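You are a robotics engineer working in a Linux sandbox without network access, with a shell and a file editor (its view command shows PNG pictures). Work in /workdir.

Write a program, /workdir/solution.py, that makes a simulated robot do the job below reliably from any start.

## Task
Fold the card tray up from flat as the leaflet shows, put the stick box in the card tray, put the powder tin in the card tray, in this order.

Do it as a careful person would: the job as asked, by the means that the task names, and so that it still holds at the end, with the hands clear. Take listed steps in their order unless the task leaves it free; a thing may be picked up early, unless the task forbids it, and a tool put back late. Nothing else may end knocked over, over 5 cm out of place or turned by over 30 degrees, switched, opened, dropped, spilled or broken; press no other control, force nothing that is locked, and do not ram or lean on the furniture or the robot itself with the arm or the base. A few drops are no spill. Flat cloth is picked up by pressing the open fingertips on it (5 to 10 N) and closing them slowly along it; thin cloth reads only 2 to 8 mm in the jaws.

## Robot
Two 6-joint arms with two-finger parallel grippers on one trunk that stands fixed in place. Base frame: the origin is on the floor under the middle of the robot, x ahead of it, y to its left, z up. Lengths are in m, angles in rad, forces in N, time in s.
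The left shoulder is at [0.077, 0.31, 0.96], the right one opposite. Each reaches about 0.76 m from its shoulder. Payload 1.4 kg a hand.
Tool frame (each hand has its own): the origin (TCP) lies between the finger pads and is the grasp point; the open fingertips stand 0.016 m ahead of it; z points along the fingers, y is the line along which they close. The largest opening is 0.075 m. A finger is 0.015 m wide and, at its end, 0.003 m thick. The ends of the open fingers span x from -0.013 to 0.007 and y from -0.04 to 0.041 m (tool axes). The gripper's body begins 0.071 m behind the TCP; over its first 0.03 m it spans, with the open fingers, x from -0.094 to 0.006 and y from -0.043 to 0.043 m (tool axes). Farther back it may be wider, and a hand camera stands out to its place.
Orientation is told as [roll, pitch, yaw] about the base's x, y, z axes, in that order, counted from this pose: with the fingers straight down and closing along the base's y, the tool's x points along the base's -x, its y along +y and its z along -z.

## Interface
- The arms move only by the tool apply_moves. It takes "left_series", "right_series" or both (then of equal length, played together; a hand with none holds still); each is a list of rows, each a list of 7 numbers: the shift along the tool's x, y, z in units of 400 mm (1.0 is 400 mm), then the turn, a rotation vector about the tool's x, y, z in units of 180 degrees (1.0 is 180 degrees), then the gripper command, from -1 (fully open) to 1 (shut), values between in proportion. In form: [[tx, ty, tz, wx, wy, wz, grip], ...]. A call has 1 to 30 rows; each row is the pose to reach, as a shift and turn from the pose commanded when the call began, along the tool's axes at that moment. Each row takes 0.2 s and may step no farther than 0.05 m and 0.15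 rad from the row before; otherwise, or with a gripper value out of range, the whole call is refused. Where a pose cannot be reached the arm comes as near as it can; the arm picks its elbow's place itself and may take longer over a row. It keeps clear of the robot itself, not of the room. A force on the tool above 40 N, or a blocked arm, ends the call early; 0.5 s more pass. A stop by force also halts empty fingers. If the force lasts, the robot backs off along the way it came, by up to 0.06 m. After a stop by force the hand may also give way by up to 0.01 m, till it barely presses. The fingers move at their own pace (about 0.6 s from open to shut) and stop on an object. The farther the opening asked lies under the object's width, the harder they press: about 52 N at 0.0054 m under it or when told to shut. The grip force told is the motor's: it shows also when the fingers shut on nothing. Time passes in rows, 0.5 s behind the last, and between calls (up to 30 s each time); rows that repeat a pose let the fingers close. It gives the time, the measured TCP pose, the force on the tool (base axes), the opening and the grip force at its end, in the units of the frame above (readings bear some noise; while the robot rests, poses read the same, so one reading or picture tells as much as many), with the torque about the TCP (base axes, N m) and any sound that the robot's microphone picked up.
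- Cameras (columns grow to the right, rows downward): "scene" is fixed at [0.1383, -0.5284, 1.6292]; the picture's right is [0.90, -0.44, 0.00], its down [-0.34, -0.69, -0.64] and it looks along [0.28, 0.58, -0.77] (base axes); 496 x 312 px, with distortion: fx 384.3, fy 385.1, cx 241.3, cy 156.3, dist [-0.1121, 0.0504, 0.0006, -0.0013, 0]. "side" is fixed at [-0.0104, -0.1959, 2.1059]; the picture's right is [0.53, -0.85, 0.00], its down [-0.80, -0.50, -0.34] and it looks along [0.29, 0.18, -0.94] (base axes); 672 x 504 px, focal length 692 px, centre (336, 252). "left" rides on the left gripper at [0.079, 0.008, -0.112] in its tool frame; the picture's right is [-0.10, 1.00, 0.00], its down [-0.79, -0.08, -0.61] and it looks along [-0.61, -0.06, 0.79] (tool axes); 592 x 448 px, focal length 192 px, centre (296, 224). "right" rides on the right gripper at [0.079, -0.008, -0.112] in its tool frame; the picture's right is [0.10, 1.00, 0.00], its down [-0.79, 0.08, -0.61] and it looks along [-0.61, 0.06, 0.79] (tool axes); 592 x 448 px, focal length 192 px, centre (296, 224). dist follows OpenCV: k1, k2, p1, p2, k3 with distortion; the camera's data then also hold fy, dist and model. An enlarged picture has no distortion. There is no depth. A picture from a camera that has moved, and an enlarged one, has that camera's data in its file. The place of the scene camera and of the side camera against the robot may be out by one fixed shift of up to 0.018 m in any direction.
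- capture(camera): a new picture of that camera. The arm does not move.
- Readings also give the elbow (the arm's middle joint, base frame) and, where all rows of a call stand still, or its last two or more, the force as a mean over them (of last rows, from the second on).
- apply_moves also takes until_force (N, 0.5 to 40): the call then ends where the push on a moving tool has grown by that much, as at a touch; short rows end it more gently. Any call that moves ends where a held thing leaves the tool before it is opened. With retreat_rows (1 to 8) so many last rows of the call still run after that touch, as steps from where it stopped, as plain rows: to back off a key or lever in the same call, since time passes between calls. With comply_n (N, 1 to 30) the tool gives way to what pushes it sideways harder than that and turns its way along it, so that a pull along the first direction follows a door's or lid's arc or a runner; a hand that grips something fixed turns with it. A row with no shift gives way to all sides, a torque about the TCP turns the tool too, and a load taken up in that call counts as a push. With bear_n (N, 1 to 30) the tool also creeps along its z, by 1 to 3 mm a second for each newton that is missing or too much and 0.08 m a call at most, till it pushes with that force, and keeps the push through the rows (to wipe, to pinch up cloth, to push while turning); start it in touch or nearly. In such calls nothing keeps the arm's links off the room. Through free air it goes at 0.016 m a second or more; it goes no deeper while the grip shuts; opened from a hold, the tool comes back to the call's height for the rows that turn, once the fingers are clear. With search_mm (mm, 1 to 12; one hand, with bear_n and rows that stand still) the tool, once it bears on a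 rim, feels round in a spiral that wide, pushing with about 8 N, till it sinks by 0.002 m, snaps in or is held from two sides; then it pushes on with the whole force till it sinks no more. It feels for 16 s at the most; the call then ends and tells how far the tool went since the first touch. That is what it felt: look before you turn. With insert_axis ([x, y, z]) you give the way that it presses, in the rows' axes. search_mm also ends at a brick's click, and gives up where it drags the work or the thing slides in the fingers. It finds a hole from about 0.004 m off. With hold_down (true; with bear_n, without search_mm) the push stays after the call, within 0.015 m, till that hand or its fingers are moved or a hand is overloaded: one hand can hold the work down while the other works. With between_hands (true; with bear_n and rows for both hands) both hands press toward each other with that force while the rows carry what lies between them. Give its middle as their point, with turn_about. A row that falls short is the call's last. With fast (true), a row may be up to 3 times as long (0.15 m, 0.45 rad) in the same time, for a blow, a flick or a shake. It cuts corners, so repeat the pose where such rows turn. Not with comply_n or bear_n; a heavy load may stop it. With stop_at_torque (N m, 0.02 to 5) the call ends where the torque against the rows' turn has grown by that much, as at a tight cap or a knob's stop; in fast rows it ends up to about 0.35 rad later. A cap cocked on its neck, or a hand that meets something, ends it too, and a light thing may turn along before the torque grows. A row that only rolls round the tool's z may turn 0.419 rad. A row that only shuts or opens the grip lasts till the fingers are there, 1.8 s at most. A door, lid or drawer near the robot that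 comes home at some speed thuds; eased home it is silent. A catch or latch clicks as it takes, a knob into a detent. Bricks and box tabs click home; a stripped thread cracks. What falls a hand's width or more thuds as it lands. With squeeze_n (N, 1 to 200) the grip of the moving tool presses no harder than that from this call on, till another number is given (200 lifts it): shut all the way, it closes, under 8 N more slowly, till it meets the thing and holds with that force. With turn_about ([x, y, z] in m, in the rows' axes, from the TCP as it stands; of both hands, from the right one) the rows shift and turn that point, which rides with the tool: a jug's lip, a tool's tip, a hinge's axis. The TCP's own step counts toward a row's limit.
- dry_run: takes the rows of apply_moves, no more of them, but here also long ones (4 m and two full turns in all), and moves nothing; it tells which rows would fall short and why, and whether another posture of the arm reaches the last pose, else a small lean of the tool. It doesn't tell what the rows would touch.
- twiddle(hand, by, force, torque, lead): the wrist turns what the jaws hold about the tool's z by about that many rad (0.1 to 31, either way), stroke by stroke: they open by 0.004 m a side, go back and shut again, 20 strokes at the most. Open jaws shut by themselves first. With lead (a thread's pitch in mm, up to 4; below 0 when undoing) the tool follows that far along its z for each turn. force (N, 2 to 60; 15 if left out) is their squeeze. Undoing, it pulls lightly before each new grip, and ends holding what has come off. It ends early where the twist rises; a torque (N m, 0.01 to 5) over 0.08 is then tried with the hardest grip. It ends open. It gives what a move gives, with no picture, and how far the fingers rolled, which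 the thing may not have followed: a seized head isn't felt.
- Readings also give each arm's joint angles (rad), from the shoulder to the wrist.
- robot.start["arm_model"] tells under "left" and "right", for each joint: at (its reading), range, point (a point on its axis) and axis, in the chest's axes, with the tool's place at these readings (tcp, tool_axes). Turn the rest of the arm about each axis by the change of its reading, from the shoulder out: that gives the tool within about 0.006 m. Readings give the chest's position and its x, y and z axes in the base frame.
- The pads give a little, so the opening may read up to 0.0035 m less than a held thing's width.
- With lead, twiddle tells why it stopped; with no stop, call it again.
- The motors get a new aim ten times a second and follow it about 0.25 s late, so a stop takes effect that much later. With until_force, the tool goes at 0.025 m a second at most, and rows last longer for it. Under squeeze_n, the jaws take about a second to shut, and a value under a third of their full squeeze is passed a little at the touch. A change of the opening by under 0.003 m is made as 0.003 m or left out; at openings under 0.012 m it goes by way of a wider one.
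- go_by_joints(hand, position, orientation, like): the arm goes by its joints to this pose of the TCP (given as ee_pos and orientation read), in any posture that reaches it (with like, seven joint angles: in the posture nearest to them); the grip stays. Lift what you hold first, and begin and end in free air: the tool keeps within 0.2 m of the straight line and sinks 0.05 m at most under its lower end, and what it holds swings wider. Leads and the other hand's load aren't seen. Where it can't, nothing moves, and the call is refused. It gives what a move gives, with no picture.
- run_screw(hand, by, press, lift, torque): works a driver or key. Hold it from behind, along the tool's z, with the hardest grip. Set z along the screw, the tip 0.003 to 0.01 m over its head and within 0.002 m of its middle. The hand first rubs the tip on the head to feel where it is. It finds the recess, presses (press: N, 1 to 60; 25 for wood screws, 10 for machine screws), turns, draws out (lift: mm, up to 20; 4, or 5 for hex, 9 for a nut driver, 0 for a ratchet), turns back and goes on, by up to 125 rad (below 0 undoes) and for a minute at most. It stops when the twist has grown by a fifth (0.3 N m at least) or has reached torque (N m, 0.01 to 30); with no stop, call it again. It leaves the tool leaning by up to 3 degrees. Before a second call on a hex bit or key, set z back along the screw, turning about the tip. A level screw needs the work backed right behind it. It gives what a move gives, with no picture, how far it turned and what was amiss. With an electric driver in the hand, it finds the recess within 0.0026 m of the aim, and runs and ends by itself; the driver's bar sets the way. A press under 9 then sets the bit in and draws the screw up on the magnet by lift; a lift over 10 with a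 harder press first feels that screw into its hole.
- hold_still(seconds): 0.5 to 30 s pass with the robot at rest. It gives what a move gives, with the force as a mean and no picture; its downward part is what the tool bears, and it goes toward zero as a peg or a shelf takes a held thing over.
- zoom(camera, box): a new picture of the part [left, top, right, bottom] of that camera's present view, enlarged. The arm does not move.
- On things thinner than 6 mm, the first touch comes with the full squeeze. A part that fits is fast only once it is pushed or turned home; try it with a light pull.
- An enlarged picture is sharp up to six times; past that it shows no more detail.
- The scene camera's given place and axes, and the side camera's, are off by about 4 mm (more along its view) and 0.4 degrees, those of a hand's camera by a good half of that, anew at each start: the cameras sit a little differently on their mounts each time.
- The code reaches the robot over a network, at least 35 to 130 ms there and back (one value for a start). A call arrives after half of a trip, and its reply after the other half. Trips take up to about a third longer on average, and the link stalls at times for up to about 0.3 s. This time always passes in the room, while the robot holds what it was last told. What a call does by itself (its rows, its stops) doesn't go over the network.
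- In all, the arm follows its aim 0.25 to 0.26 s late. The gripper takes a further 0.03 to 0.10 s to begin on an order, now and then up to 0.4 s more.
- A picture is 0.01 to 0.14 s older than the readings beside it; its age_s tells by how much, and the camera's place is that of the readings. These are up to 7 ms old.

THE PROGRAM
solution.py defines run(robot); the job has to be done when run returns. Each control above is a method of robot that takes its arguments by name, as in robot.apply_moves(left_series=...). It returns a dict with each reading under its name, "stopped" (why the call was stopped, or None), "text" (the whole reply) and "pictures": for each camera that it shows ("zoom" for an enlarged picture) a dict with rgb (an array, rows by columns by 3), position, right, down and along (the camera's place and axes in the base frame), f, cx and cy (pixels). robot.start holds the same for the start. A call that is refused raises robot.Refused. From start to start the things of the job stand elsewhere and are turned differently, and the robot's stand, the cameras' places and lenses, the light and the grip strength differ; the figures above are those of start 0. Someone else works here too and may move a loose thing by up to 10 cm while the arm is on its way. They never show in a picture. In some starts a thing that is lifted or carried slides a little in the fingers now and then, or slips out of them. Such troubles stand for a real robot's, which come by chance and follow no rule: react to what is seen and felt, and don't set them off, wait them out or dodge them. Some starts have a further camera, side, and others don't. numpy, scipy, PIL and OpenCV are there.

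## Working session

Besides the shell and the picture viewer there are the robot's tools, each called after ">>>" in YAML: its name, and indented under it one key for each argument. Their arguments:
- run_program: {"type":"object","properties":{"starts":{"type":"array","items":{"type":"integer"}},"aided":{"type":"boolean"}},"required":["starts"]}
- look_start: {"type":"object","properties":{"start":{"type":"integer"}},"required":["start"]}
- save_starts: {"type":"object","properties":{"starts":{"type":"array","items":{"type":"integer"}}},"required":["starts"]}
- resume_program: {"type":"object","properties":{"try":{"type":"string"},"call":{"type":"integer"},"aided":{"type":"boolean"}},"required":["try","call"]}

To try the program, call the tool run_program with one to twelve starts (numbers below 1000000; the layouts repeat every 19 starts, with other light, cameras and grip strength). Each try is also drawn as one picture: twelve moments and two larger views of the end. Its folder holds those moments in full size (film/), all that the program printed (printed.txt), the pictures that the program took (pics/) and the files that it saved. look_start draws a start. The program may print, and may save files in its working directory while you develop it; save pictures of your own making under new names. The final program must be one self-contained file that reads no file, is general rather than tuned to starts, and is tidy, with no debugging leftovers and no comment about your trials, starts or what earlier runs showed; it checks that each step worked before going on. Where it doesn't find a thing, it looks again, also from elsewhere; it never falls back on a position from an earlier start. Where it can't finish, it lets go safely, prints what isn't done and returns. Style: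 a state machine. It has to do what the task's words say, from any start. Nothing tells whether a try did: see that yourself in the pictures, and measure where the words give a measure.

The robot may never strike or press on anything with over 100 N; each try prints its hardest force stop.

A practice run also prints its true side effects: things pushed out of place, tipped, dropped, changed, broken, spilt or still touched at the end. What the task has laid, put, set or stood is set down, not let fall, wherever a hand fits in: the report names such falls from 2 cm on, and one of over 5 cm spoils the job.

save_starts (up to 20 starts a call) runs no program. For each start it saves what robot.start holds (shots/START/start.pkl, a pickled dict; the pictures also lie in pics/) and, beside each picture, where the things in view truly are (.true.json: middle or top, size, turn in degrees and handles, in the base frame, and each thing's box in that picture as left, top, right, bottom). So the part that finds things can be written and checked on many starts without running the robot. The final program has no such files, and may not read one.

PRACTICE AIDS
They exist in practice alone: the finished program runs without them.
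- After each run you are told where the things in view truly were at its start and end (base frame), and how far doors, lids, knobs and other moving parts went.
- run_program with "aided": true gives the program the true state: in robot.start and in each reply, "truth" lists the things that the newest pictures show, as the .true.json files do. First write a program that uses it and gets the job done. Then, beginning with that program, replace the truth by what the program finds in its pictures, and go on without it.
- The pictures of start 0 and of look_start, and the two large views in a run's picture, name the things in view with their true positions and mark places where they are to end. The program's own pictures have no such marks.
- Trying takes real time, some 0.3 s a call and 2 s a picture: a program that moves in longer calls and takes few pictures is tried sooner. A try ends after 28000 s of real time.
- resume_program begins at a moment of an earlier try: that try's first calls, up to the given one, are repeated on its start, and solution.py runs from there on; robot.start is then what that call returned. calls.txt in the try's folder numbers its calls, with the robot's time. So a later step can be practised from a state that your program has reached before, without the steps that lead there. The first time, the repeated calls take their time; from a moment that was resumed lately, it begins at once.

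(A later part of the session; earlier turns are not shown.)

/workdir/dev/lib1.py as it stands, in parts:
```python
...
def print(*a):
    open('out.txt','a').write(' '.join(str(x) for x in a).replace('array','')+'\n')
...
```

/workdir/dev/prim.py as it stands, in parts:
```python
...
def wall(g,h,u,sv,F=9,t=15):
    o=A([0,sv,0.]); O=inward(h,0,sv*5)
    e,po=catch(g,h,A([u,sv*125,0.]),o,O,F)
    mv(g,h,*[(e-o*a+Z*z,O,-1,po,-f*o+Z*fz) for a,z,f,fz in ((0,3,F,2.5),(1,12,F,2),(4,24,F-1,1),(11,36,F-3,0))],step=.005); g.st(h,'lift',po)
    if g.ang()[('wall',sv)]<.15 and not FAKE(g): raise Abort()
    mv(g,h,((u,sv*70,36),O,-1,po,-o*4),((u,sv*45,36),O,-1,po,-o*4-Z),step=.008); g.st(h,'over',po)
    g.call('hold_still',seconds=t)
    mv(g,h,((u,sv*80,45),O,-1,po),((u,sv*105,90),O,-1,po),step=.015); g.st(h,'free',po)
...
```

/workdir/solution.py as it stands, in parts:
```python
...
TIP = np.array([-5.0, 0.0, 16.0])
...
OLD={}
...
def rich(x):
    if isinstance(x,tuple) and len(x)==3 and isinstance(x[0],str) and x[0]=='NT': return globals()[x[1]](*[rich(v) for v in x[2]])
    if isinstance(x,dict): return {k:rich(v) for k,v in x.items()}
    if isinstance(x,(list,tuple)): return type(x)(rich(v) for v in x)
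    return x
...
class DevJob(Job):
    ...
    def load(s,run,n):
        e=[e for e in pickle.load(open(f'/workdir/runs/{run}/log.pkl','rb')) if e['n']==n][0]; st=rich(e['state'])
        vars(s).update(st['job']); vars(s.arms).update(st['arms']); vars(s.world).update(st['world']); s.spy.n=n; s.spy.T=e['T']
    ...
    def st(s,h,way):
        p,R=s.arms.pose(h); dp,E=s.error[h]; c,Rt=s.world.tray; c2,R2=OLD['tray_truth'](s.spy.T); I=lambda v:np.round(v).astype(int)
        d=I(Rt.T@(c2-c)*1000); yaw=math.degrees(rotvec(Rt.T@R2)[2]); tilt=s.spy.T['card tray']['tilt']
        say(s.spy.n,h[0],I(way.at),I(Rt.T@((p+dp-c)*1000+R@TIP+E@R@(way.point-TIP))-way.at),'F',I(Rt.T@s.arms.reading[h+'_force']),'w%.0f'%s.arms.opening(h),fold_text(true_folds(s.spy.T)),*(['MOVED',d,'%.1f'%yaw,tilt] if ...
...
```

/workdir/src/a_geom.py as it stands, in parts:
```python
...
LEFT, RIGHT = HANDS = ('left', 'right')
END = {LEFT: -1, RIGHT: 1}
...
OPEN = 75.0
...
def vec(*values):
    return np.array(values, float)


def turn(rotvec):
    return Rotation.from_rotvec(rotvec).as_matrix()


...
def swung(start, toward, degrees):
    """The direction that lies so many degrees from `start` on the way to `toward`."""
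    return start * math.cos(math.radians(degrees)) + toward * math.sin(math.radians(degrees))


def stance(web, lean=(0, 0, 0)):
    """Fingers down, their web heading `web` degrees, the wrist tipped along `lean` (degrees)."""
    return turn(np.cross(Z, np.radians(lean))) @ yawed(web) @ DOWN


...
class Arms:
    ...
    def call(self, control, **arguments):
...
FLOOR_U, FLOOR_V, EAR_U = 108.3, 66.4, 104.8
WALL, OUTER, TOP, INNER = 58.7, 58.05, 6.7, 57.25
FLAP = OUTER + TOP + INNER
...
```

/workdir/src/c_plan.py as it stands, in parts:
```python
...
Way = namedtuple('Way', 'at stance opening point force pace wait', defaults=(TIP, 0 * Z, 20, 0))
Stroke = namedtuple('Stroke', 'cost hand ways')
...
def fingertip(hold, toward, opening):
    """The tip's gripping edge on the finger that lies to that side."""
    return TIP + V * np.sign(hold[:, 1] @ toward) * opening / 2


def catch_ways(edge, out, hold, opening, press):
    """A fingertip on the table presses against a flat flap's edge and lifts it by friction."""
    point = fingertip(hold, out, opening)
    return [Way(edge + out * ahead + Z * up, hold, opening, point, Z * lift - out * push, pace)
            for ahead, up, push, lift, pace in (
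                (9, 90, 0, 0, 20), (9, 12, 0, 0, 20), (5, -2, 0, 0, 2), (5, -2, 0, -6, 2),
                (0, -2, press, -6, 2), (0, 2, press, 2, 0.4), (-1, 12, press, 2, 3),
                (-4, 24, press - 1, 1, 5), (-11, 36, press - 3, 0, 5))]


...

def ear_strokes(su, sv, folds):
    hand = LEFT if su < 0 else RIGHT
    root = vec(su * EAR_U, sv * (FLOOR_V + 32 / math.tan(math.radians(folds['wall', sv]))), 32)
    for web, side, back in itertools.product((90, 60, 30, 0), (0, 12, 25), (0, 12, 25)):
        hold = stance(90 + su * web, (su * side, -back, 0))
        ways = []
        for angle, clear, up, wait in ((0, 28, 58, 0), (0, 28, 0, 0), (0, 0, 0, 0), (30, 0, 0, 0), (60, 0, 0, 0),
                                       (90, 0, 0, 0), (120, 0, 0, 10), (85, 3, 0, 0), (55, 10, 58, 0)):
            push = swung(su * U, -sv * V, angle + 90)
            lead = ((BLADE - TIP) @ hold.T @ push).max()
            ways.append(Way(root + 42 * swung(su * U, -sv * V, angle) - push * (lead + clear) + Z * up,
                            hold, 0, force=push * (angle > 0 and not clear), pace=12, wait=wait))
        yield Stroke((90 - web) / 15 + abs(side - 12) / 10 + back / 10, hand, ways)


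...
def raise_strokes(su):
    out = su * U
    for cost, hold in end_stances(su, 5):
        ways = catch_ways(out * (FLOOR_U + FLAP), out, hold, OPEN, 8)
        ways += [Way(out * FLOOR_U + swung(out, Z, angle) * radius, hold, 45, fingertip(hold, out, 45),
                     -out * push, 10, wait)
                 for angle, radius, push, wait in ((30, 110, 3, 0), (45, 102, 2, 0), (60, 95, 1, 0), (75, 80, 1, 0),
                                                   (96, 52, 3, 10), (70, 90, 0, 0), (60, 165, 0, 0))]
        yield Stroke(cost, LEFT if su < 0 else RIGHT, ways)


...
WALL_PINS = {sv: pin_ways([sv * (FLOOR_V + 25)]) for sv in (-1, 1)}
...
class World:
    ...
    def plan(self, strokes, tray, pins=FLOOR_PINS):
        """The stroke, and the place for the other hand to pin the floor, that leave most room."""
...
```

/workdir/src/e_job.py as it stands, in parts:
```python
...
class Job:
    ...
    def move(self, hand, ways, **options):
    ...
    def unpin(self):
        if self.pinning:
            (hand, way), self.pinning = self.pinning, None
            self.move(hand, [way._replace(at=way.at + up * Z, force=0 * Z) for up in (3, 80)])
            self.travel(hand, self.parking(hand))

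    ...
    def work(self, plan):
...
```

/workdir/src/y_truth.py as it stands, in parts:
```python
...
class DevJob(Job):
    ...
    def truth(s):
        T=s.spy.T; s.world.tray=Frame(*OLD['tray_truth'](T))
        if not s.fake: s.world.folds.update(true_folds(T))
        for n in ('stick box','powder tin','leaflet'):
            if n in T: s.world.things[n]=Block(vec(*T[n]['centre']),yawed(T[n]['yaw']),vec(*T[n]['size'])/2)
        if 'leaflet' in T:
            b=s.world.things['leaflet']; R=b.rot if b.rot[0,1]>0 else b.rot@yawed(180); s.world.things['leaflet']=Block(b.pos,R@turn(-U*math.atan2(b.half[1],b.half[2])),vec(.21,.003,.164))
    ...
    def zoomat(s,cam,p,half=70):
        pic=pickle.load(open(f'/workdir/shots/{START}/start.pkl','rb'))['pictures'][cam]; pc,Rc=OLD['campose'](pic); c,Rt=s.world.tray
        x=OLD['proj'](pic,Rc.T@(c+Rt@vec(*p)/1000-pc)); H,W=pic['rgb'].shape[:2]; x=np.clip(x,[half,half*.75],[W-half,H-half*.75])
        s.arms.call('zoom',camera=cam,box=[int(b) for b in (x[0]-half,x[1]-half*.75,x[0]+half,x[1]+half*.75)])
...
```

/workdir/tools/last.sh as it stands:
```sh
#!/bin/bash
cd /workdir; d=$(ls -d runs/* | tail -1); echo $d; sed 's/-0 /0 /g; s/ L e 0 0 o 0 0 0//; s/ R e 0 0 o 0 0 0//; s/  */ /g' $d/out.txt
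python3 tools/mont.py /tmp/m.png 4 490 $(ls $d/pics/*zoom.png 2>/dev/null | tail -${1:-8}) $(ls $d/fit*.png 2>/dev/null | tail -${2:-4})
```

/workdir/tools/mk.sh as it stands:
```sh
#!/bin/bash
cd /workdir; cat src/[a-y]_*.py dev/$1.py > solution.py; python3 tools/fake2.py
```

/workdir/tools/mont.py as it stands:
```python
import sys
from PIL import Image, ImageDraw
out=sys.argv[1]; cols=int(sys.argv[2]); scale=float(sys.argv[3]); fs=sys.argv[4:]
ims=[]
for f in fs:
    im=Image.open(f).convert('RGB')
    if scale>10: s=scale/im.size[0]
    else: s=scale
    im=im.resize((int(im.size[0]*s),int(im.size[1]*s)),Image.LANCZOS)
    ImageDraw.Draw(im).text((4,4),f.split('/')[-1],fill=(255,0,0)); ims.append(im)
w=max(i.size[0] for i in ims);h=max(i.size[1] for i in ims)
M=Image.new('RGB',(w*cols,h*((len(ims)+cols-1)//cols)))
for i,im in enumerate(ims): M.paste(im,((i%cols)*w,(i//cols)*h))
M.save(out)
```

```bash
cd /workdir
python3 - <<'E'
s=open('src/c_plan.py').read()
a=s.index('def catch_ways'); b=s.index('def ear_strokes')
s=s[:a]+'''def catch_ways(hinge, out, length, hold, press):
    """A fingertip on the table presses against a flat edge and swings it up to 20 degrees by friction."""
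    point = fingertip(hold, out, OPEN)
    ways = [Way(hinge + out * (length + ahead) + Z * up, hold, OPEN, point, -Z * down - out * push, pace)
            for ahead, up, push, down, pace in (
                (10, 90, 0, 0, 20), (10, 12, 0, 0, 20), (6, -2, 0, 0, 2), (6, -2, 0, 5, 2), (0, -2, press, 5, 2))]
    for angle, pace in ((0.8, 0.5), (6, 3), (13, 5), (20, 6)):
        ray = swung(out, Z, angle)
        ways.append(Way(hinge + ray * length, hold, OPEN, point, swung(out, Z, angle + 90) - press * ray, pace))
    return ways


def lift_strokes(sv):
    """Swings the floor up by this wall's edge, about the far wall's crease, and grips the wall."""
    out = sv * V
    for hand, u, side in itertools.product(HANDS, (75, 50, 20), (0, 12, 24)):
        hold = turn(V * END[hand] * math.radians(side)) @ stance(90 + 90 * END[hand], 5 * out)
        hinge = vec(END[hand] * u, -sv * FLOOR_V, 0)
        ways = catch_ways(hinge, out, 2 * FLOOR_V + WALL, hold, 6)
        ways += [Way(hinge + out * ahead + Z * up, hold, opening, fingertip(hold, out, opening), -out * push, 7, wait)
                 for ahead, up, opening, push, wait in ((166, 95, OPEN, 4, 0), (147, 116, OPEN, 2.5, 0),
                                                        (123, 122, OPEN, 1.5, 0), (118, 122, 30, 1.5, 0),
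                                                        (88, 122, 0, 1, 6))]
        yield Stroke(side / 5, hand, ways)


def wall_strokes(sv, folds):
    out, angle = sv * V, folds['wall', sv]
    ahead, up = WALL * swung(U, V, angle)[:2]
    for hand, u, side, lean in itertools.product(HANDS, (75, 50, 20), (0, 15), (10, 0, -10)):
        hold = turn(V * END[hand] * math.radians(side)) @ stance(90 + 90 * END[hand], lean * out)
        low = np.clip(up - 22, 3, 30)
        path = [(ahead + 14, 90, 0, 0), (ahead + 14, low, 0, 0), (ahead - 2, low, 1, 0)]
        path += [(a, z, 4, 0) for a, z in ((40, 22), (20, 34)) if a < ahead - 5]
        path += [(0, 40, 5, 0), (-18, 40, 5, 15), (14, 45, 0, 0), (45, 90, 0, 0)]
        yield Stroke(side / 5 + (10 - lean) / 5, hand,
                     [Way(vec(END[hand] * u, sv * (FLOOR_V + a), z), hold, OPEN, fingertip(hold, out, OPEN),
                          -out * push, 8 if push else 15, wait) for a, z, push, wait in path])


'''+s[b:]
s=s.replace("ways = catch_ways(out * (FLOOR_U + FLAP), out, hold, OPEN, 8)","ways = catch_ways(out * FLOOR_U, out, FLAP, hold, 4.5)")
open('src/c_plan.py','w').write(s)
s=open('src/e_job.py').read()
s=s.rstrip()+'''

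    def lower(self, plan, sv):
        """Lays the floor back on the table by the gripped wall, which folds that wall up."""
        self.unpin()
        grip, out = plan.ways[-1]._replace(force=0 * Z, wait=0), sv * V
        hinge = vec(grip.at[0], -sv * FLOOR_V, 20)
        ways = [grip._replace(at=hinge + 2 * FLOOR_V * swung(out, Z, angle)) for angle in (35, 20, 0)]
        ways += [ways[-1]._replace(at=ways[-1].at + 18 * out + up * Z, opening=OPEN, pace=pace)
                 for up, pace in ((2, 4), (75, 20))]
        self.move(plan.hand, ways)


'''
open('src/e_job.py','w').write(s)
E
cat > dev/e8.py <<'E'
STATE=None; START=16
def exp(g):
    f=g.world.folds
    p=g.work(lift_strokes(1),9,WALL_PINS[-1]); g.zoomat('side',(0,0,60),110)
    g.slow=2; g.lower(p,1); g.truth()
    if g.fake: f['wall',1]=45; f['wall',-1]=22
    for sv in (1,-1):
        if f['wall',sv]<10: return
        g.work(wall_strokes(sv,f),4)
        if g.fake: f['wall',sv]=65
        g.truth()
    for su in (1,-1):
        for sv in (-1,1):
            g.work(ear_strokes(su,sv,f),6)
            if g.fake: f['ear',su,sv]=60
    g.zoomat('side',(0,0,20),110); g.zoomat('scene',(0,0,20),80)
E
tools/mk.sh e8
```

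```text
PLAN 16 left [-75 135  12] 0 [0 5] pin [  0 -91   2] 33 [ 23 -13] 40
PLAN 13 left [-75 122  20] 0 [-15  10] pin [20  0  2] 30 [ 13 -23] 0
PLAN 9 right [  50 -135    3] 180 [  0 -10] pin [-50 -25   2] 117 [-27   0] 0
PLAN 19 right [ 147 -118   32] 180 [12  0] pin [-50   0   2] 90 [0 0] 0
PLAN 16 right [147 124  32] -179 [ 12 -12] pin [-80   0   2] 120 [0 0] 0
PLAN -10 left [-147 -118   32] 0 [0 0] pin [50  0  2] 60 [0 0] 0
PLAN 18 left [-147  118   32] 0 [-12   0] pin [50  0  2] 60 [0 0] 0
calls 108 rows 988 7.3 s
```

>>> run_program:
  starts: [16]
  aided: true

```text
start 16: the program ran to its end; ended at 64 s after 23 calls; force stops 0; side effects: none; picture: runs/033_start16/film.png
truly, at the start (base frame, m): card tray middle [0.376, 0.059, 0.743], turned -70.0 degrees; stick box middle [0.294, 0.352, 0.753], turned 146.0 degrees; card tray inside top [0.379, 0.06, 0.745], turned -70.0 degrees; powder tin middle [0.504, -0.207, 0.764], turned -92.0 degrees; card tray left outer wall middle [0.329, 0.189, 0.743], turned to 0.0 degrees (shut 90.0, open 0.0); card tray left wall top middle [0.319, 0.219, 0.743], turned to 0.0 degrees (shut 90.0, open 0.0); card tray left inner wall middle [0.308, 0.249, 0.743], turned to 0.0 degrees (shut 90.0, open 0.0); card tray left back ear middle [0.419, 0.217, 0.743], turned to 0.0 degrees (shut 90.0, open 0.0); card tray left front ear middle [0.242, 0.154, 0.743], turned to 0.0 degrees (shut 90.0, open 0.0); card tray back wall middle [0.466, 0.091, 0.743], turned to 0.0 degrees (shut 90.0, open 0.0); card tray front wall middle [0.285, 0.027, 0.743], turned to 0.0 degrees (shut 90.0, open 0.0); leaflet middle [0.62, 0.127, 0.874], turned -80.0 degrees; card tray right outer wall middle [0.422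, -0.071, 0.743], turned to 0.0 degrees (shut 90.0, open 0.0); card tray right back ear middle [0.51, -0.036, 0.743], turned to 0.0 degrees (shut 90.0, open 0.0); card tray right front ear middle [0.332, -0.1, 0.743], turned to 0.0 degrees (shut 90.0, open 0.0); card tray right wall top middle [0.433, -0.101, 0.743], turned to 0.0 degrees (shut 90.0, open 0.0)
truly, at the end (base frame, m): card tray middle [0.375, 0.063, 0.743], turned -71.0 degrees; stick box middle [0.294, 0.352, 0.753], turned 146.0 degrees; card tray inside top [0.379, 0.064, 0.745], turned -71.0 degrees; powder tin middle [0.504, -0.207, 0.764], turned -92.0 degrees; card tray left back ear middle [0.419, 0.222, 0.744], turned to 0.1 degrees (shut 90.0, open 0.0); card tray back wall middle [0.466, 0.095, 0.744], turned to 0.4 degrees (shut 90.0, open 0.0); card tray left outer wall middle [0.33, 0.193, 0.743], turned to 0.0 degrees (shut 90.0, open 0.0); card tray left wall top middle [0.319, 0.223, 0.743], turned to 0.0 degrees (shut 90.0, open 0.0); card tray left inner wall middle [0.308, 0.253, 0.743], turned to 0.0 degrees (shut 90.0, open 0.0); leaflet middle [0.62, 0.127, 0.874], turned -80.0 degrees; card tray left front ear middle [0.242, 0.159, 0.745], turned to 0.0 degrees (shut 90.0, open 0.0); card tray front wall middle [0.285, 0.031, 0.745], turned to 3.4 degrees (shut 90.0, open 0.0); card tray right back ear middle [0.509, -0.033, 0.744], turned to 0.1 degrees (shut 90.0, open 0.0); card tray right outer wall middle [0.421, -0.067, 0.743], turned to 0.0 degrees (shut 90.0, open 0.0); card tray right wall top middle [0.432, -0.097, 0.743], turned to 0.0 degrees (shut 90.0, open 0.0); card tray right front ear middle [0.331, -0.095, 0.745], turned to 0.1 degrees (shut 90.0, open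 0.0)
truly, parts that move: card tray left outer wall turns from 90 (shut) to 0 (open) degrees: 0 at the start, 0 to 0.4 on the way, 0 at the end; card tray left wall top turns from 90 (shut) to 0 (open) degrees: 0 at the start, 0 to 0 on the way, 0 at the end; card tray left inner wall turns from 90 (shut) to 0 (open) degrees: 0 at the start, 0 to 0 on the way, 0 at the end; card tray left back ear turns from 90 (shut) to 0 (open) degrees: 0 at the start, -0.1 to 0.1 on the way, 0.1 at the end; card tray left front ear turns from 90 (shut) to 0 (open) degrees: 0 at the start, 0 to 0 on the way, 0 at the end; card tray back wall turns from 90 (shut) to 0 (open) degrees: 0 at the start, 0 to 0.4 on the way, 0.4 at the end; card tray front wall turns from 90 (shut) to 0 (open) degrees: 0 at the start, 0 to 3.4 on the way, 3.4 at the end; card tray right outer wall turns from 90 (shut) to 0 (open) degrees: 0 at the start, 0 to 0.5 on the way, 0 at the end
```

```bash
cd /workdir && tools/last.sh 3 5
```

```text
runs/033_start16
PLAN 16 left [-75 135 12] 0 [0 5] pin [ 0 -91 2] 33 [ 23 -13] 40
11 l [-75 81 116] [ -3 -21 -3] F [ 5 6 -1] w75 W 1 0
12 l [-75 57 122] [ 0 -13 -3] F [4 4 0] w75 W 1 0
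13 l [-75 52 122] [ -2 -13 -3] F [-4 -5 -2] w30 W 1 0
15 l [-75 22 122] [ 1 -9 -1] F [ 4 4 -1] w0 W 1 0
20 l [-75 58 65] [-1 -1 -1] F [-6 -7 1] w0 W 3 0 MOVED [-2 0 0] 0.1 0
21 l [-75 66 20] [-2 -2 -1] F [ 0 -1 2] w0 W 3 0 MOVED [-2 0 0] 0.1 0
22 l [-75 84 22] [-1 0 0] F [-4 -4 1] w75 W 3 0 MOVED [-2 0 0] 0.1 0
23 l [-75 84 95] [-1 1 -2] F [ 0 -1 -2] w75 W 3 0 MOVED [-2 0 0] 0.1 0
```

```bash
cd /workdir && python3 - <<'E'
import pickle,numpy as np
exec(open('solution.py').read())
L=pickle.load(open('runs/033_start16/log.pkl','rb'))
for e in L[:19]:
    r=e['r']; st=rich(e['state']); c,Rt=st['world']['tray']
    if e['name']!='apply_moves': print(e['n'],e['name'],[(v.pos*1000).round(1) for v in st['job']['error'].values()]); continue
    o=[]
    for h,pt in (('left',vec(-5,37.5,16)),('right',vec(-5,-20,16))):
        p=vec(*r[h+'_ee_pos']); R=OLD['from_rpy'](r[h+'_orientation']); dp,E=st['job']['error'][h]
        o+=[(Rt.T@((p+dp-c)*1000+R@TIP+E@R@(pt-TIP))).round(1),(Rt.T@r[h+'_force']).round()]
    print(e['n'],r['time_s'],*o,e['T']['card tray front wall']['now'],e['T']['card tray back wall']['now'],e['T']['card tray']['centre'])
E
python3 tools/mont.py /tmp/m.png 2 640 runs/033_start16/fit008.png runs/033_start16/pics/*zoom.png
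```

```text
1 3.7 [-356.8   10.5  183.4] [1. 4. 1.] [ 518.8 -198.5  196.3] [-0. -0. -1.] 0.0 0.0 [0.376, 0.059, 0.743]
2 10.3 [-356.8   10.5  183.4] [1. 3. 2.] [124.1 -46.3  93.4] [ 0.  3. -0.] 0.0 0.0 [0.376, 0.059, 0.743]
3 12.6 [-356.8   10.5  183.4] [2. 3. 1.] [ -0.9 -91.6  83.3] [-0.  4. -1.] 0.0 0.0 [0.376, 0.059, 0.743]
4 capture [array([0., 0., 0.]), array([-2.8, -7.8,  4. ])]
5 17.0 [-356.8   10.5  183.4] [2. 3. 2.] [  3.2 -91.6   3. ] [-1. -4. 24.] -0.0 -0.0 [0.376, 0.06, 0.743]
6 21.9 [-75.2 132.8  88.9] [-7. -7. -1.] [  3.1 -91.6   3. ] [ 1. -4. 24.] -0.0 -0.0 [0.376, 0.061, 0.743]
7 capture [array([-0.6, -1.4,  1.5]), array([-2.8, -7.8,  4. ])]
8 23.5 [-74.6 132.9  11.1] [-4. -5.  2.] [  5.5 -92.3   3. ] [-1. -4. 24.] -0.0 -0.0 [0.376, 0.061, 0.743]
9 capture [array([-0.7, -3.2,  1.2]), array([-2.8, -7.8,  4. ])]
10 30.3 [-71.1 118.1  12.5] [ 4. 10. -4.] [  5.4 -92.3   3. ] [ 1. -6. 24.] 3.0 0.3 [0.376, 0.061, 0.747]
11 34.9 [-77.5  60.1 113. ] [ 5.  6. -1.] [  5.4 -92.2   3. ] [ 0. -5. 24.] 0.9 0.4 [0.377, 0.061, 0.744]
12 36.2 [-74.9  43.1 119.1] [ 4.  4. -0.] [  5.4 -92.1   3. ] [-0. -6. 24.] 0.9 0.4 [0.377, 0.061, 0.744]
13 37.4 [-77.4  61.1 116.2] [-4. -5. -2.] [  5.4 -92.1   3. ] [ 1. -5. 24.] 0.9 0.4 [0.377, 0.061, 0.744]
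14 39.1 [-74.4  49.4 116.2] [3. 4. 0.] [  5.4 -92.1   3. ] [ 0. -4. 24.] 0.9 0.4 [0.377, 0.061, 0.744]
15 hold_still [array([-0.7, -3.2,  1.2]), array([-2.8, -7.8,  4. ])]
16 zoom [array([-0.7, -3.2,  1.2]), array([-2.8, -7.8,  4. ])]
17 48.5 [-74.4  49.4 116.2] [ 3.  4. -0.] [ -0.1 -93.6  81.5] [ 0. -1. -4.] 3.4 0.4 [0.375, 0.063, 0.743]
18 55.0 [-74.4  49.4 116.2] [ 3.  3. -0.] [ 360.8 -219.4  169.5] [-0.  3. -2.] 3.4 0.4 [0.375, 0.063, 0.743]
19 56.4 [-74.4  49.4 116.2] [4. 3. 1.] [ 384.5 -258.2  185.4] [-0.  2. -1.] 3.4 0.4 [0.375, 0.063, 0.743]Traceback (most recent call last):
  File "/workdir/tools/mont.py", line 6, in <module>
    im=Image.open(f).convert('RGB')
       ~~~~~~~~~~^^^
    fp = builtins.open(filename, "rb")
FileNotFoundError: [Errno 2] No such file or directory: 'runs/033_start16/fit008.png'
```

View /tmp/m.png

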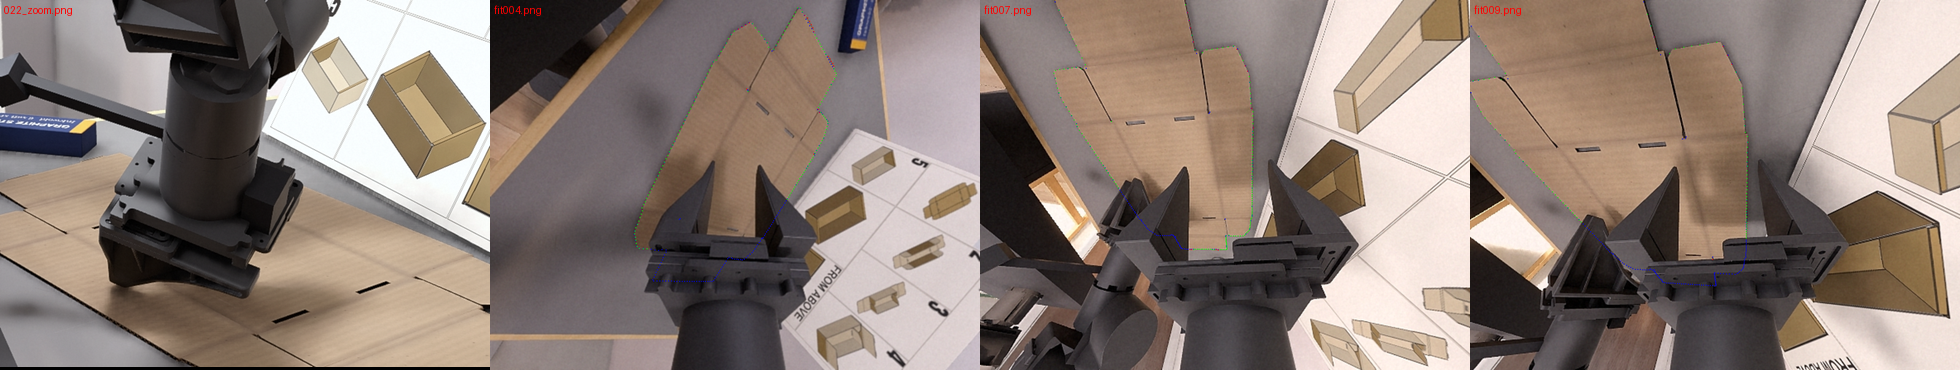

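```bash
cd /workdir && cat >> src/y_truth.py <<'E'
def zoomtip(g,h,pt,half=24):
    s=-END[h]; P=pt/1000-[.079,.008*s,-.112]; x=np.array([[-.1*s,1,0],[-.79,-.08*s,-.61],[-.61,-.06*s,.79]])@P; x=x[:2]/x[2]*192+[296,224]
    g.arms.call('zoom',camera=h,box=[int(v) for v in (x[0]-half,x[1]-half*.75,x[0]+half,x[1]+half*.75)])
E
cat > dev/e9.py <<'E'
STATE=('033_start16',9); START=16
def exp(g):
    hold=stance(0,5*V); hinge=vec(-75,-FLOOR_V,0); n=2*FLOOR_V+WALL; w=catch_ways(hinge,V,n,hold,6); pt=w[0].point
    g.move(LEFT,w[2:5]); g.st(LEFT,w[4]); zoomtip(g,LEFT,pt)
    g.move(LEFT,w[5:6])
    for a in (4,8,12,16,20,25,30,36,42,50):
        ray=swung(V,Z,a); x=Way(hinge+ray*n,hold,OPEN,pt,swung(V,Z,a+90)-6*ray,5)
        g.move(LEFT,[x]); g.st(LEFT,x); zoomtip(g,LEFT,pt)
        if a>5 and g.spy.T['card tray']['tilt']<2: break
E
tools/mk.sh e9
```

```text
calls 18 rows 91 0.0 s
```

>>> resume_program:
  try: "033_start16"
  call: 9
  aided: true

```text
start 16: the program ran to its end; ended at 57 s after 25 calls; force stops 0; side effects: card tray front is still touched; picture: runs/034_start16/film.png
truly, at the start (base frame, m): card tray middle [0.376, 0.059, 0.743], turned -70.0 degrees; stick box middle [0.294, 0.352, 0.753], turned 146.0 degrees; card tray inside top [0.379, 0.06, 0.745], turned -70.0 degrees; powder tin middle [0.504, -0.207, 0.764], turned -92.0 degrees; card tray left outer wall middle [0.329, 0.189, 0.743], turned to 0.0 degrees (shut 90.0, open 0.0); card tray left wall top middle [0.319, 0.219, 0.743], turned to 0.0 degrees (shut 90.0, open 0.0); card tray left inner wall middle [0.308, 0.249, 0.743], turned to 0.0 degrees (shut 90.0, open 0.0); card tray left back ear middle [0.419, 0.217, 0.743], turned to 0.0 degrees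 (shut 90.0, open 0.0); card tray left front ear middle [0.242, 0.154, 0.743], turned to 0.0 degrees (shut 90.0, open 0.0); card tray back wall middle [0.466, 0.091, 0.743], turned to 0.0 degrees (shut 90.0, open 0.0); card tray front wall middle [0.285, 0.027, 0.743], turned to 0.0 degrees (shut 90.0, open 0.0); leaflet middle [0.62, 0.127, 0.874], turned -80.0 degrees; card tray right outer wall middle [0.422, -0.071, 0.743], turned to 0.0 degrees (shut 90.0, open 0.0); card tray right back ear middle [0.51, -0.036, 0.743], turned to 0.0 degrees (shut 90.0, open 0.0); card tray right front ear middle [0.332, -0.1, 0.743], turned to 0.0 degrees (shut 90.0, open 0.0); card tray right wall top middle [0.433, -0.101, 0.743], turned to 0.0 degrees (shut 90.0, open 0.0)
truly, at the end (base frame, m): card tray middle [0.377, 0.061, 0.749], turned -70.0 degrees; stick box middle [0.294, 0.352, 0.753], turned 146.0 degrees; card tray inside top [0.38, 0.062, 0.751], turned -70.0 degrees; powder tin middle [0.504, -0.207, 0.764], turned -92.0 degrees; card tray front wall middle [0.287, 0.029, 0.743], turned to 5.0 degrees (shut 90.0, open 0.0); card tray left front ear middle [0.243, 0.156, 0.743], turned to 0.0 degrees (shut 90.0, open 0.0); card tray right front ear middle [0.334, -0.097, 0.743], turned to 0.1 degrees (shut 90.0, open 0.0); card tray left outer wall middle [0.33, 0.191, 0.75], turned to 0.9 degrees (shut 90.0, open 0.0); card tray right outer wall middle [0.423, -0.068, 0.75], turned to 0.9 degrees (shut 90.0, open 0.0); card tray left wall top middle [0.319, 0.221, 0.75], turned to -0.0 degrees (shut 90.0, open 0.0); card tray back wall middle [0.466, 0.093, 0.758], turned to 0.7 degrees (shut 90.0, open 0.0); card tray left back ear middle [0.42, 0.22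, 0.758], turned to -0.0 degrees (shut 90.0, open 0.0); card tray left inner wall middle [0.308, 0.251, 0.75], turned to -0.0 degrees (shut 90.0, open 0.0); card tray right wall top middle [0.434, -0.099, 0.75], turned to -0.0 degrees (shut 90.0, open 0.0); card tray right inner wall middle [0.445, -0.129, 0.751], turned to -0.0 degrees (shut 90.0, open 0.0); card tray right back ear middle [0.51, -0.034, 0.758], turned to -0.0 degrees (shut 90.0, open 0.0)
truly, parts that move: card tray left outer wall turns from 90 (shut) to 0 (open) degrees: 0 at the start, 0 to 2.5 on the way, 0.9 at the end; card tray left wall top turns from 90 (shut) to 0 (open) degrees: 0 at the start, 0 to 0 on the way, -0 at the end; card tray left inner wall turns from 90 (shut) to 0 (open) degrees: 0 at the start, 0 to 0 on the way, -0 at the end; card tray left back ear turns from 90 (shut) to 0 (open) degrees: 0 at the start, 0 to 0 on the way, -0 at the end; card tray left front ear turns from 90 (shut) to 0 (open) degrees: 0 at the start, 0 to 0 on the way, 0 at the end; card tray back wall turns from 90 (shut) to 0 (open) degrees: 0 at the start, 0 to 5.2 on the way, 0.7 at the end; card tray front wall turns from 90 (shut) to 0 (open) degrees: 0 at the start, 0 to 32.4 on the way, 5 at the end; card tray right outer wall turns from 90 (shut) to 0 (open) degrees: 0 at the start, 0 to 2.8 on the way, 0.9 at the end
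```

```bash
cd /workdir && tools/last.sh 8 0
```

```text
runs/034_start16
12 l [-75 125 -2] [ 2 -7 4] F [ 5 11 4] w75 W 0 0
15 l [-75 125 13] [ 2 -6 -2] F [ 4 11 -3] w75 W 3 0 MOVED [0 0 3] 0.1 3
17 l [-75 123 27] [ 2 -6 -2] F [ 0 7 -2] w75 W 6 2 L e 0 0 o 1 0 0 o 1 0 0 MOVED [0 0 7] 0.0 6
19 l [-75 121 40] [ 2 -6 -2] F [ 0 6 -2] w75 W 10 3 L e 0 0 o 2 0 0 o 2 0 0 MOVED [ 1 -1 11] 0.3 10
21 l [-75 118 53] [ 2 -6 -1] F [ 1 8 -1] w75 W 14 4 L e 0 0 o 2 0 0 o 2 0 0 MOVED [ 0 -2 16] 0.3 14
23 l [-75 114 65] [ 1 -5 -2] F [ 3 9 -2] w75 W 17 5 L e 0 0 o 2 0 0 o 2 0 0 MOVED [ 0 -3 20] 0.3 17
25 l [-75 107 81] [ 1 -4 -3] F [ 0 7 -1] w75 W 22 5 L e 0 0 o 2 0 0 o 2 0 0 MOVED [ 1 -4 25] 0.3 22
27 l [-75 99 96] [ 1 -3 -4] F [0 7 0] w75 W 26 5 L e 0 0 o 2 0 0 o 2 0 0 MOVED [ 1 -8 30] 0.3 27
29 l [-75 89 113] [ 1 -3 -3] F [1 9 0] w75 W 32 5 L e 0 0 o 2 0 0 o 3 0 0 MOVED [ 0 -11 36] 0.6 33
31 l [-75 76 128] [ -9 -40 -11] F [5 6 0] w75 W 5 1 L e 0 0 o 1 0 0 o 1 0 0 MOVED [0 1 6] 0.3 5
33 l [-75 57 147] [ -6 -37 -11] F [ 4 4 -1] w75 W 5 1 L e 0 0 o 1 0 0 o 1 0 0 MOVED [0 1 6] 0.3 5
```

View /tmp/m.png

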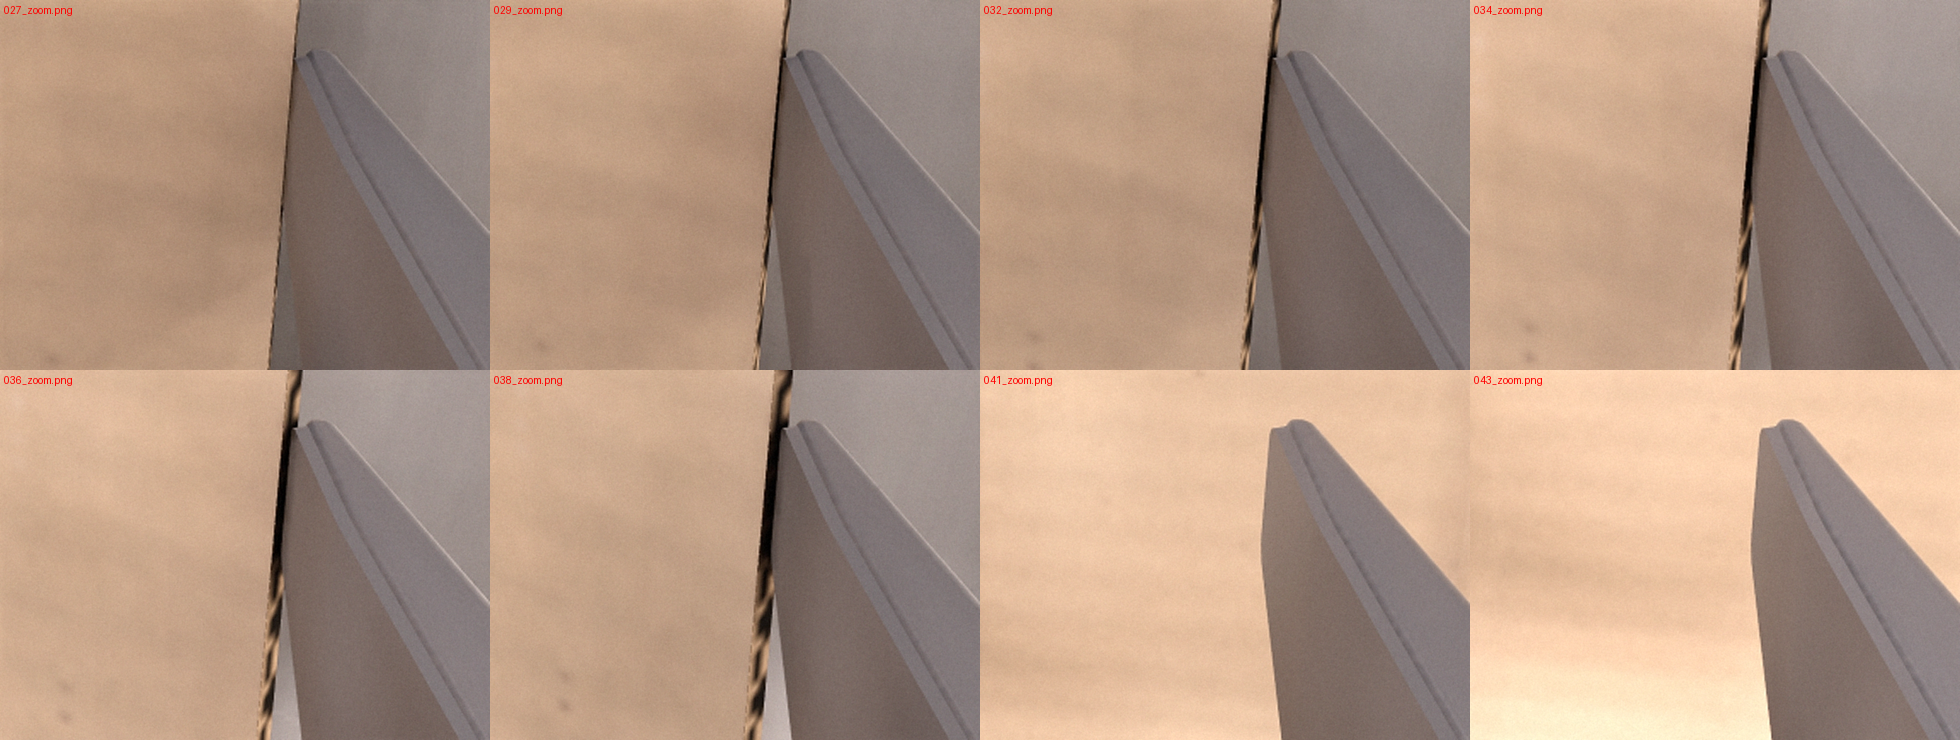

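```bash
cd /workdir
python3 - <<'E'
s=open('src/c_plan.py').read()
a=s.index('def catch_ways'); b=s.index('def wall_strokes')
s=s[:a]+'''def catch_ways(hinge, out, length, hold, press, swing):
    """Gets a finger under a flat edge and swings it up to 30 degrees.

    The fingertip first carries the edge by friction alone, far enough for the crease to keep some
    of the bend, and then comes down again for a deeper bite.
    """
    point = fingertip(hold, out, OPEN)

    def beside(ahead, up, push=0, down=0, pace=20):
        return Way(hinge + out * (length + ahead) + Z * up, hold, OPEN, point, -Z * down - out * push, pace)

    def carry(angle, pace, push=press, lift=1, wait=0):
        ray = swung(out, Z, angle)
        force = lift * swung(out, Z, angle + 90) - push * ray
        return Way(hinge + ray * length, hold, OPEN, point, force, pace, wait)

    return [beside(10, 90), beside(10, 12), beside(6, -2, pace=2), beside(6, -2, 0, 5), beside(0, -2, press, 5, 2),
            carry(0.8, 0.6), carry(6, 4), carry(swing / 2, 8), carry(swing, 8, wait=2),
            carry(swing / 2, 8, lift=0), carry(8, 8, 0, 0), beside(10, 16, pace=8), beside(10, 5, pace=5),
            beside(0, 5, press - 1, pace=3), carry(10, 4, press - 1), carry(20, 8, press - 1), carry(30, 8, 4)]


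def lift_strokes(sv):
    """Swings the floor up by this wall's edge, about the far wall's crease, and grips the wall."""
    out = sv * V
    for hand, u, side in itertools.product(HANDS, (75, 50, 20), (0, 12, 24)):
        hold = turn(V * END[hand] * math.radians(side)) @ stance(90 + 90 * END[hand], 5 * out)
        hinge = vec(END[hand] * u, -sv * FLOOR_V, 0)
        ways = catch_ways(hinge, out, 2 * FLOOR_V + WALL, hold, 7, 28)
        ways += [Way(hinge + out * ahead + Z * up, hold, opening, fingertip(hold, out, opening), -out * push, 7, wait)
                 for ahead, up, opening, push, wait in ((143, 124, OPEN, 3, 0), (115, 140, OPEN, 1.5, 0),
                                                        (110, 124, OPEN, 1.5, 0), (108, 124, 30, 1.5, 0),
                                                        (82, 124, 0, 1, 6))]
        yield Stroke(side / 5, hand, ways)


'''+s[b:]
s=s.replace("FLAP, hold, 4.5)","FLAP, hold, 4.5, 30)")
open('src/c_plan.py','w').write(s)
E
sed -i "s/lift_strokes(1),9/lift_strokes(1),12/" dev/e8.py; tools/mk.sh e8 | grep -v PLAN
```

```text
calls 115 rows 1024 7.2 s
```

>>> run_program:
  starts: [16]
  aided: true

```text
start 16: the program ran to its end; ended at 105 s after 40 calls; force stops 1, the hardest at 52 N; side effects: card tray is still touched; picture: runs/035_start16/film.png
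truly, at the start (base frame, m): card tray middle [0.376, 0.059, 0.743], turned -70.0 degrees; stick box middle [0.294, 0.352, 0.753], turned 146.0 degrees; card tray inside top [0.379, 0.06, 0.745], turned -70.0 degrees; powder tin middle [0.504, -0.207, 0.764], turned -92.0 degrees; card tray left outer wall middle [0.329, 0.189, 0.743], turned to 0.0 degrees (shut 90.0, open 0.0); card tray left wall top middle [0.319, 0.219, 0.743], turned to 0.0 degrees (shut 90.0, open 0.0); card tray left inner wall middle [0.308, 0.249, 0.743], turned to 0.0 degrees (shut 90.0, open 0.0); card tray left back ear middle [0.419, 0.217, 0.743], turned to 0.0 degrees (shut 90.0, open 0.0); card tray left front ear middle [0.242, 0.154, 0.743], turned to 0.0 degrees (shut 90.0, open 0.0); card tray back wall middle [0.466, 0.091, 0.743], turned to 0.0 degrees (shut 90.0, open 0.0); card tray front wall middle [0.285, 0.027, 0.743], turned to 0.0 degrees (shut 90.0, open 0.0); leaflet middle [0.62, 0.127, 0.874], turned -80.0 degrees; card tray right outer wall middle [0.422, -0.071, 0.743], turned to 0.0 degrees (shut 90.0, open 0.0); card tray right back ear middle [0.51, -0.036, 0.743], turned to 0.0 degrees (shut 90.0, open 0.0); card tray right front ear middle [0.332, -0.1, 0.743], turned to 0.0 degrees (shut 90.0, open 0.0); card tray right wall top middle [0.433, -0.101, 0.743], turned to 0.0 degrees (shut 90.0, open 0.0)
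truly, at the end (base frame, m): card tray middle [0.348, 0.046, 0.743], turned -68.0 degrees; stick box middle [0.294, 0.352, 0.753], turned 146.0 degrees; card tray inside top [0.351, 0.047, 0.745], turned -68.0 degrees; powder tin middle [0.504, -0.207, 0.764], turned -92.0 degrees; card tray back wall middle [0.43, 0.079, 0.762], turned to 39.9 degrees (shut 90.0, open 0.0); card tray left outer wall middle [0.296, 0.173, 0.744], turned to 0.5 degrees (shut 90.0, open 0.0); card tray left wall top middle [0.284, 0.204, 0.744], turned to -0.0 degrees (shut 90.0, open 0.0); card tray left front ear middle [0.212, 0.137, 0.754], turned to 0.0 degrees (shut 90.0, open 0.0); card tray left back ear middle [0.379, 0.203, 0.761], turned to -0.0 degrees (shut 90.0, open 0.0); card tray front wall middle [0.261, 0.011, 0.755], turned to 22.7 degrees (shut 90.0, open 0.0); card tray left inner wall middle [0.273, 0.233, 0.744], turned to -0.0 degrees (shut 90.0, open 0.0); card tray right back ear middle [0.479, -0.047, 0.761], turned to -0.0 degrees (shut 90.0, open 0.0); card tray right outer wall middle [0.399, -0.082, 0.743], turned to 0.4 degrees (shut 90.0, open 0.0); leaflet middle [0.62, 0.127, 0.874], turned -80.0 degrees; card tray right wall top middle [0.411, -0.112, 0.744], turned to -0.0 degrees (shut 90.0, open 0.0); card tray right front ear middle [0.312, -0.113, 0.754], turned to 0.2 degrees (shut 90.0, open 0.0)
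truly, parts that move: card tray left outer wall turns from 90 (shut) to 0 (open) degrees: 0 at the start, 0 to 2.9 on the way, 0.5 at the end; card tray left wall top turns from 90 (shut) to 0 (open) degrees: 0 at the start, 0 to 0 on the way, -0 at the end; card tray left inner wall turns from 90 (shut) to 0 (open) degrees: 0 at the start, 0 to 0 on the way, -0 at the end; card tray left back ear turns from 90 (shut) to 0 (open) degrees: 0 at the start, 0 to 0 on the way, -0 at the end; card tray left front ear turns from 90 (shut) to 0 (open) degrees: 0 at the start, 0 to 0 on the way, 0 at the end; card tray back wall turns from 90 (shut) to 0 (open) degrees: 0 at the start, 0 to 82.7 on the way, 39.9 at the end; card tray front wall turns from 90 (shut) to 0 (open) degrees: 0 at the start, 0 to 46 on the way, 22.7 at the end; card tray right outer wall turns from 90 (shut) to 0 (open) degrees: 0 at the start, 0 to 3 on the way, 0.4 at the end
```

```bash
cd /workdir && tools/last.sh 3 5
```

```text
runs/035_start16
PLAN 16 left [-75 135 12] 0 [0 5] pin [ 0 -91 2] 33 [ 23 -13] 40
13 l [-75 125 5] [-3 -9 1] F [ 2 10 1] w75 W 4 1 L e 0 0 o 1 0 0 o 1 0 0 MOVED [0 0 5] 0.2 5
14 l [-75 122 33] [-3 -9 -2] F [-2 6 -2] w75 W 12 1 L e 0 0 o 2 0 0 o 2 0 0 MOVED [-1 -2 14] 0.3 12
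15 l [-75 114 65] [ -3 -10 -3] F [ 1 8 -2] w75 W 21 3 L e 0 0 o 3 0 0 o 3 0 0 MOVED [-1 -5 24] 0.3 21
16 l [-75 99 96] [-3 -8 -6] F [-4 1 -2] w75 W 30 4 L e 0 0 o 3 0 0 o 3 0 0 MOVED [ 0 -9 33] 0.5 30
17 l [-75 77 124] [-4 -8 -2] F [3 6 0] w75 W 42 4 L e 0 0 o 3 0 0 o 3 0 0 MOVED [ 0 -17 45] 0.3 42
18 l [-75 49 140] [-4 3 -3] F [ 3 8 -1] w75 W 46 12 L e 0 0 o 3 0 0 o 3 0 0 MOVED [ 0 -21 49] 0.5 46
19 l [-75 44 124] [ 0 12 3] F [2 7 1] w75 W 46 7 L e 0 0 o 3 0 0 o 3 0 0 MOVED [ 0 -21 49] 0.5 46
20 l [-75 42 124] [ 0 11 2] F [-4 -2 2] w30 W 46 12 L e 0 0 o 3 0 0 o 3 0 0 MOVED [ 0 -21 49] 0.5 46
22 l [-75 16 124] [ 2 11 5] F [3 6 2] w2 W 44 44 L e 0 0 o 3 0 0 o 3 0 0 MOVED [ 0 -19 47] 0.5 44
27 l [-75 58 65] [ 1 -6 2] F [-3 -5 3] w2 W 23 69 L e 0 0 o 1 0 0 o 1 0 0 MOVED [ -1 -18 16] -0.9 14
28 l [-75 66 20] [ 1 -8 15] F [-3 -5 10] w2 W 23 83 L e 0 0 o 1 0 0 o 1 0 0 MOVED [ -2 -14 0] -0.8 0
29 l [-75 84 22] [-1 -1 -1] F [-4 -4 1] w75 W 23 40 L e 0 0 o 1 0 0 o 1 0 0 MOVED [ 2 -34 0] 2.5 0
30 l [-75 84 95] [-3 -1 -2] F [-3 -4 -3] w75 W 23 40 L e 0 0 o 1 0 0 o 1 0 0 MOVED [ 2 -34 0] 2.5 0
PLAN 14 left [-20 125 16] 0 [ 0 10] pin [-80 0 2] 150 [-13 -23] 0
39 look l 60 0.19 [-10 13 33] [ 2.1 -10.2 0.6]
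TROUBLE 40 the left arm stopped short: stopped in row 7 (right hand): the force on the tool passed its limit at 52 N (the readings are from after the stop) (forearm on the other arm); the commanded pose is now the measured one
```

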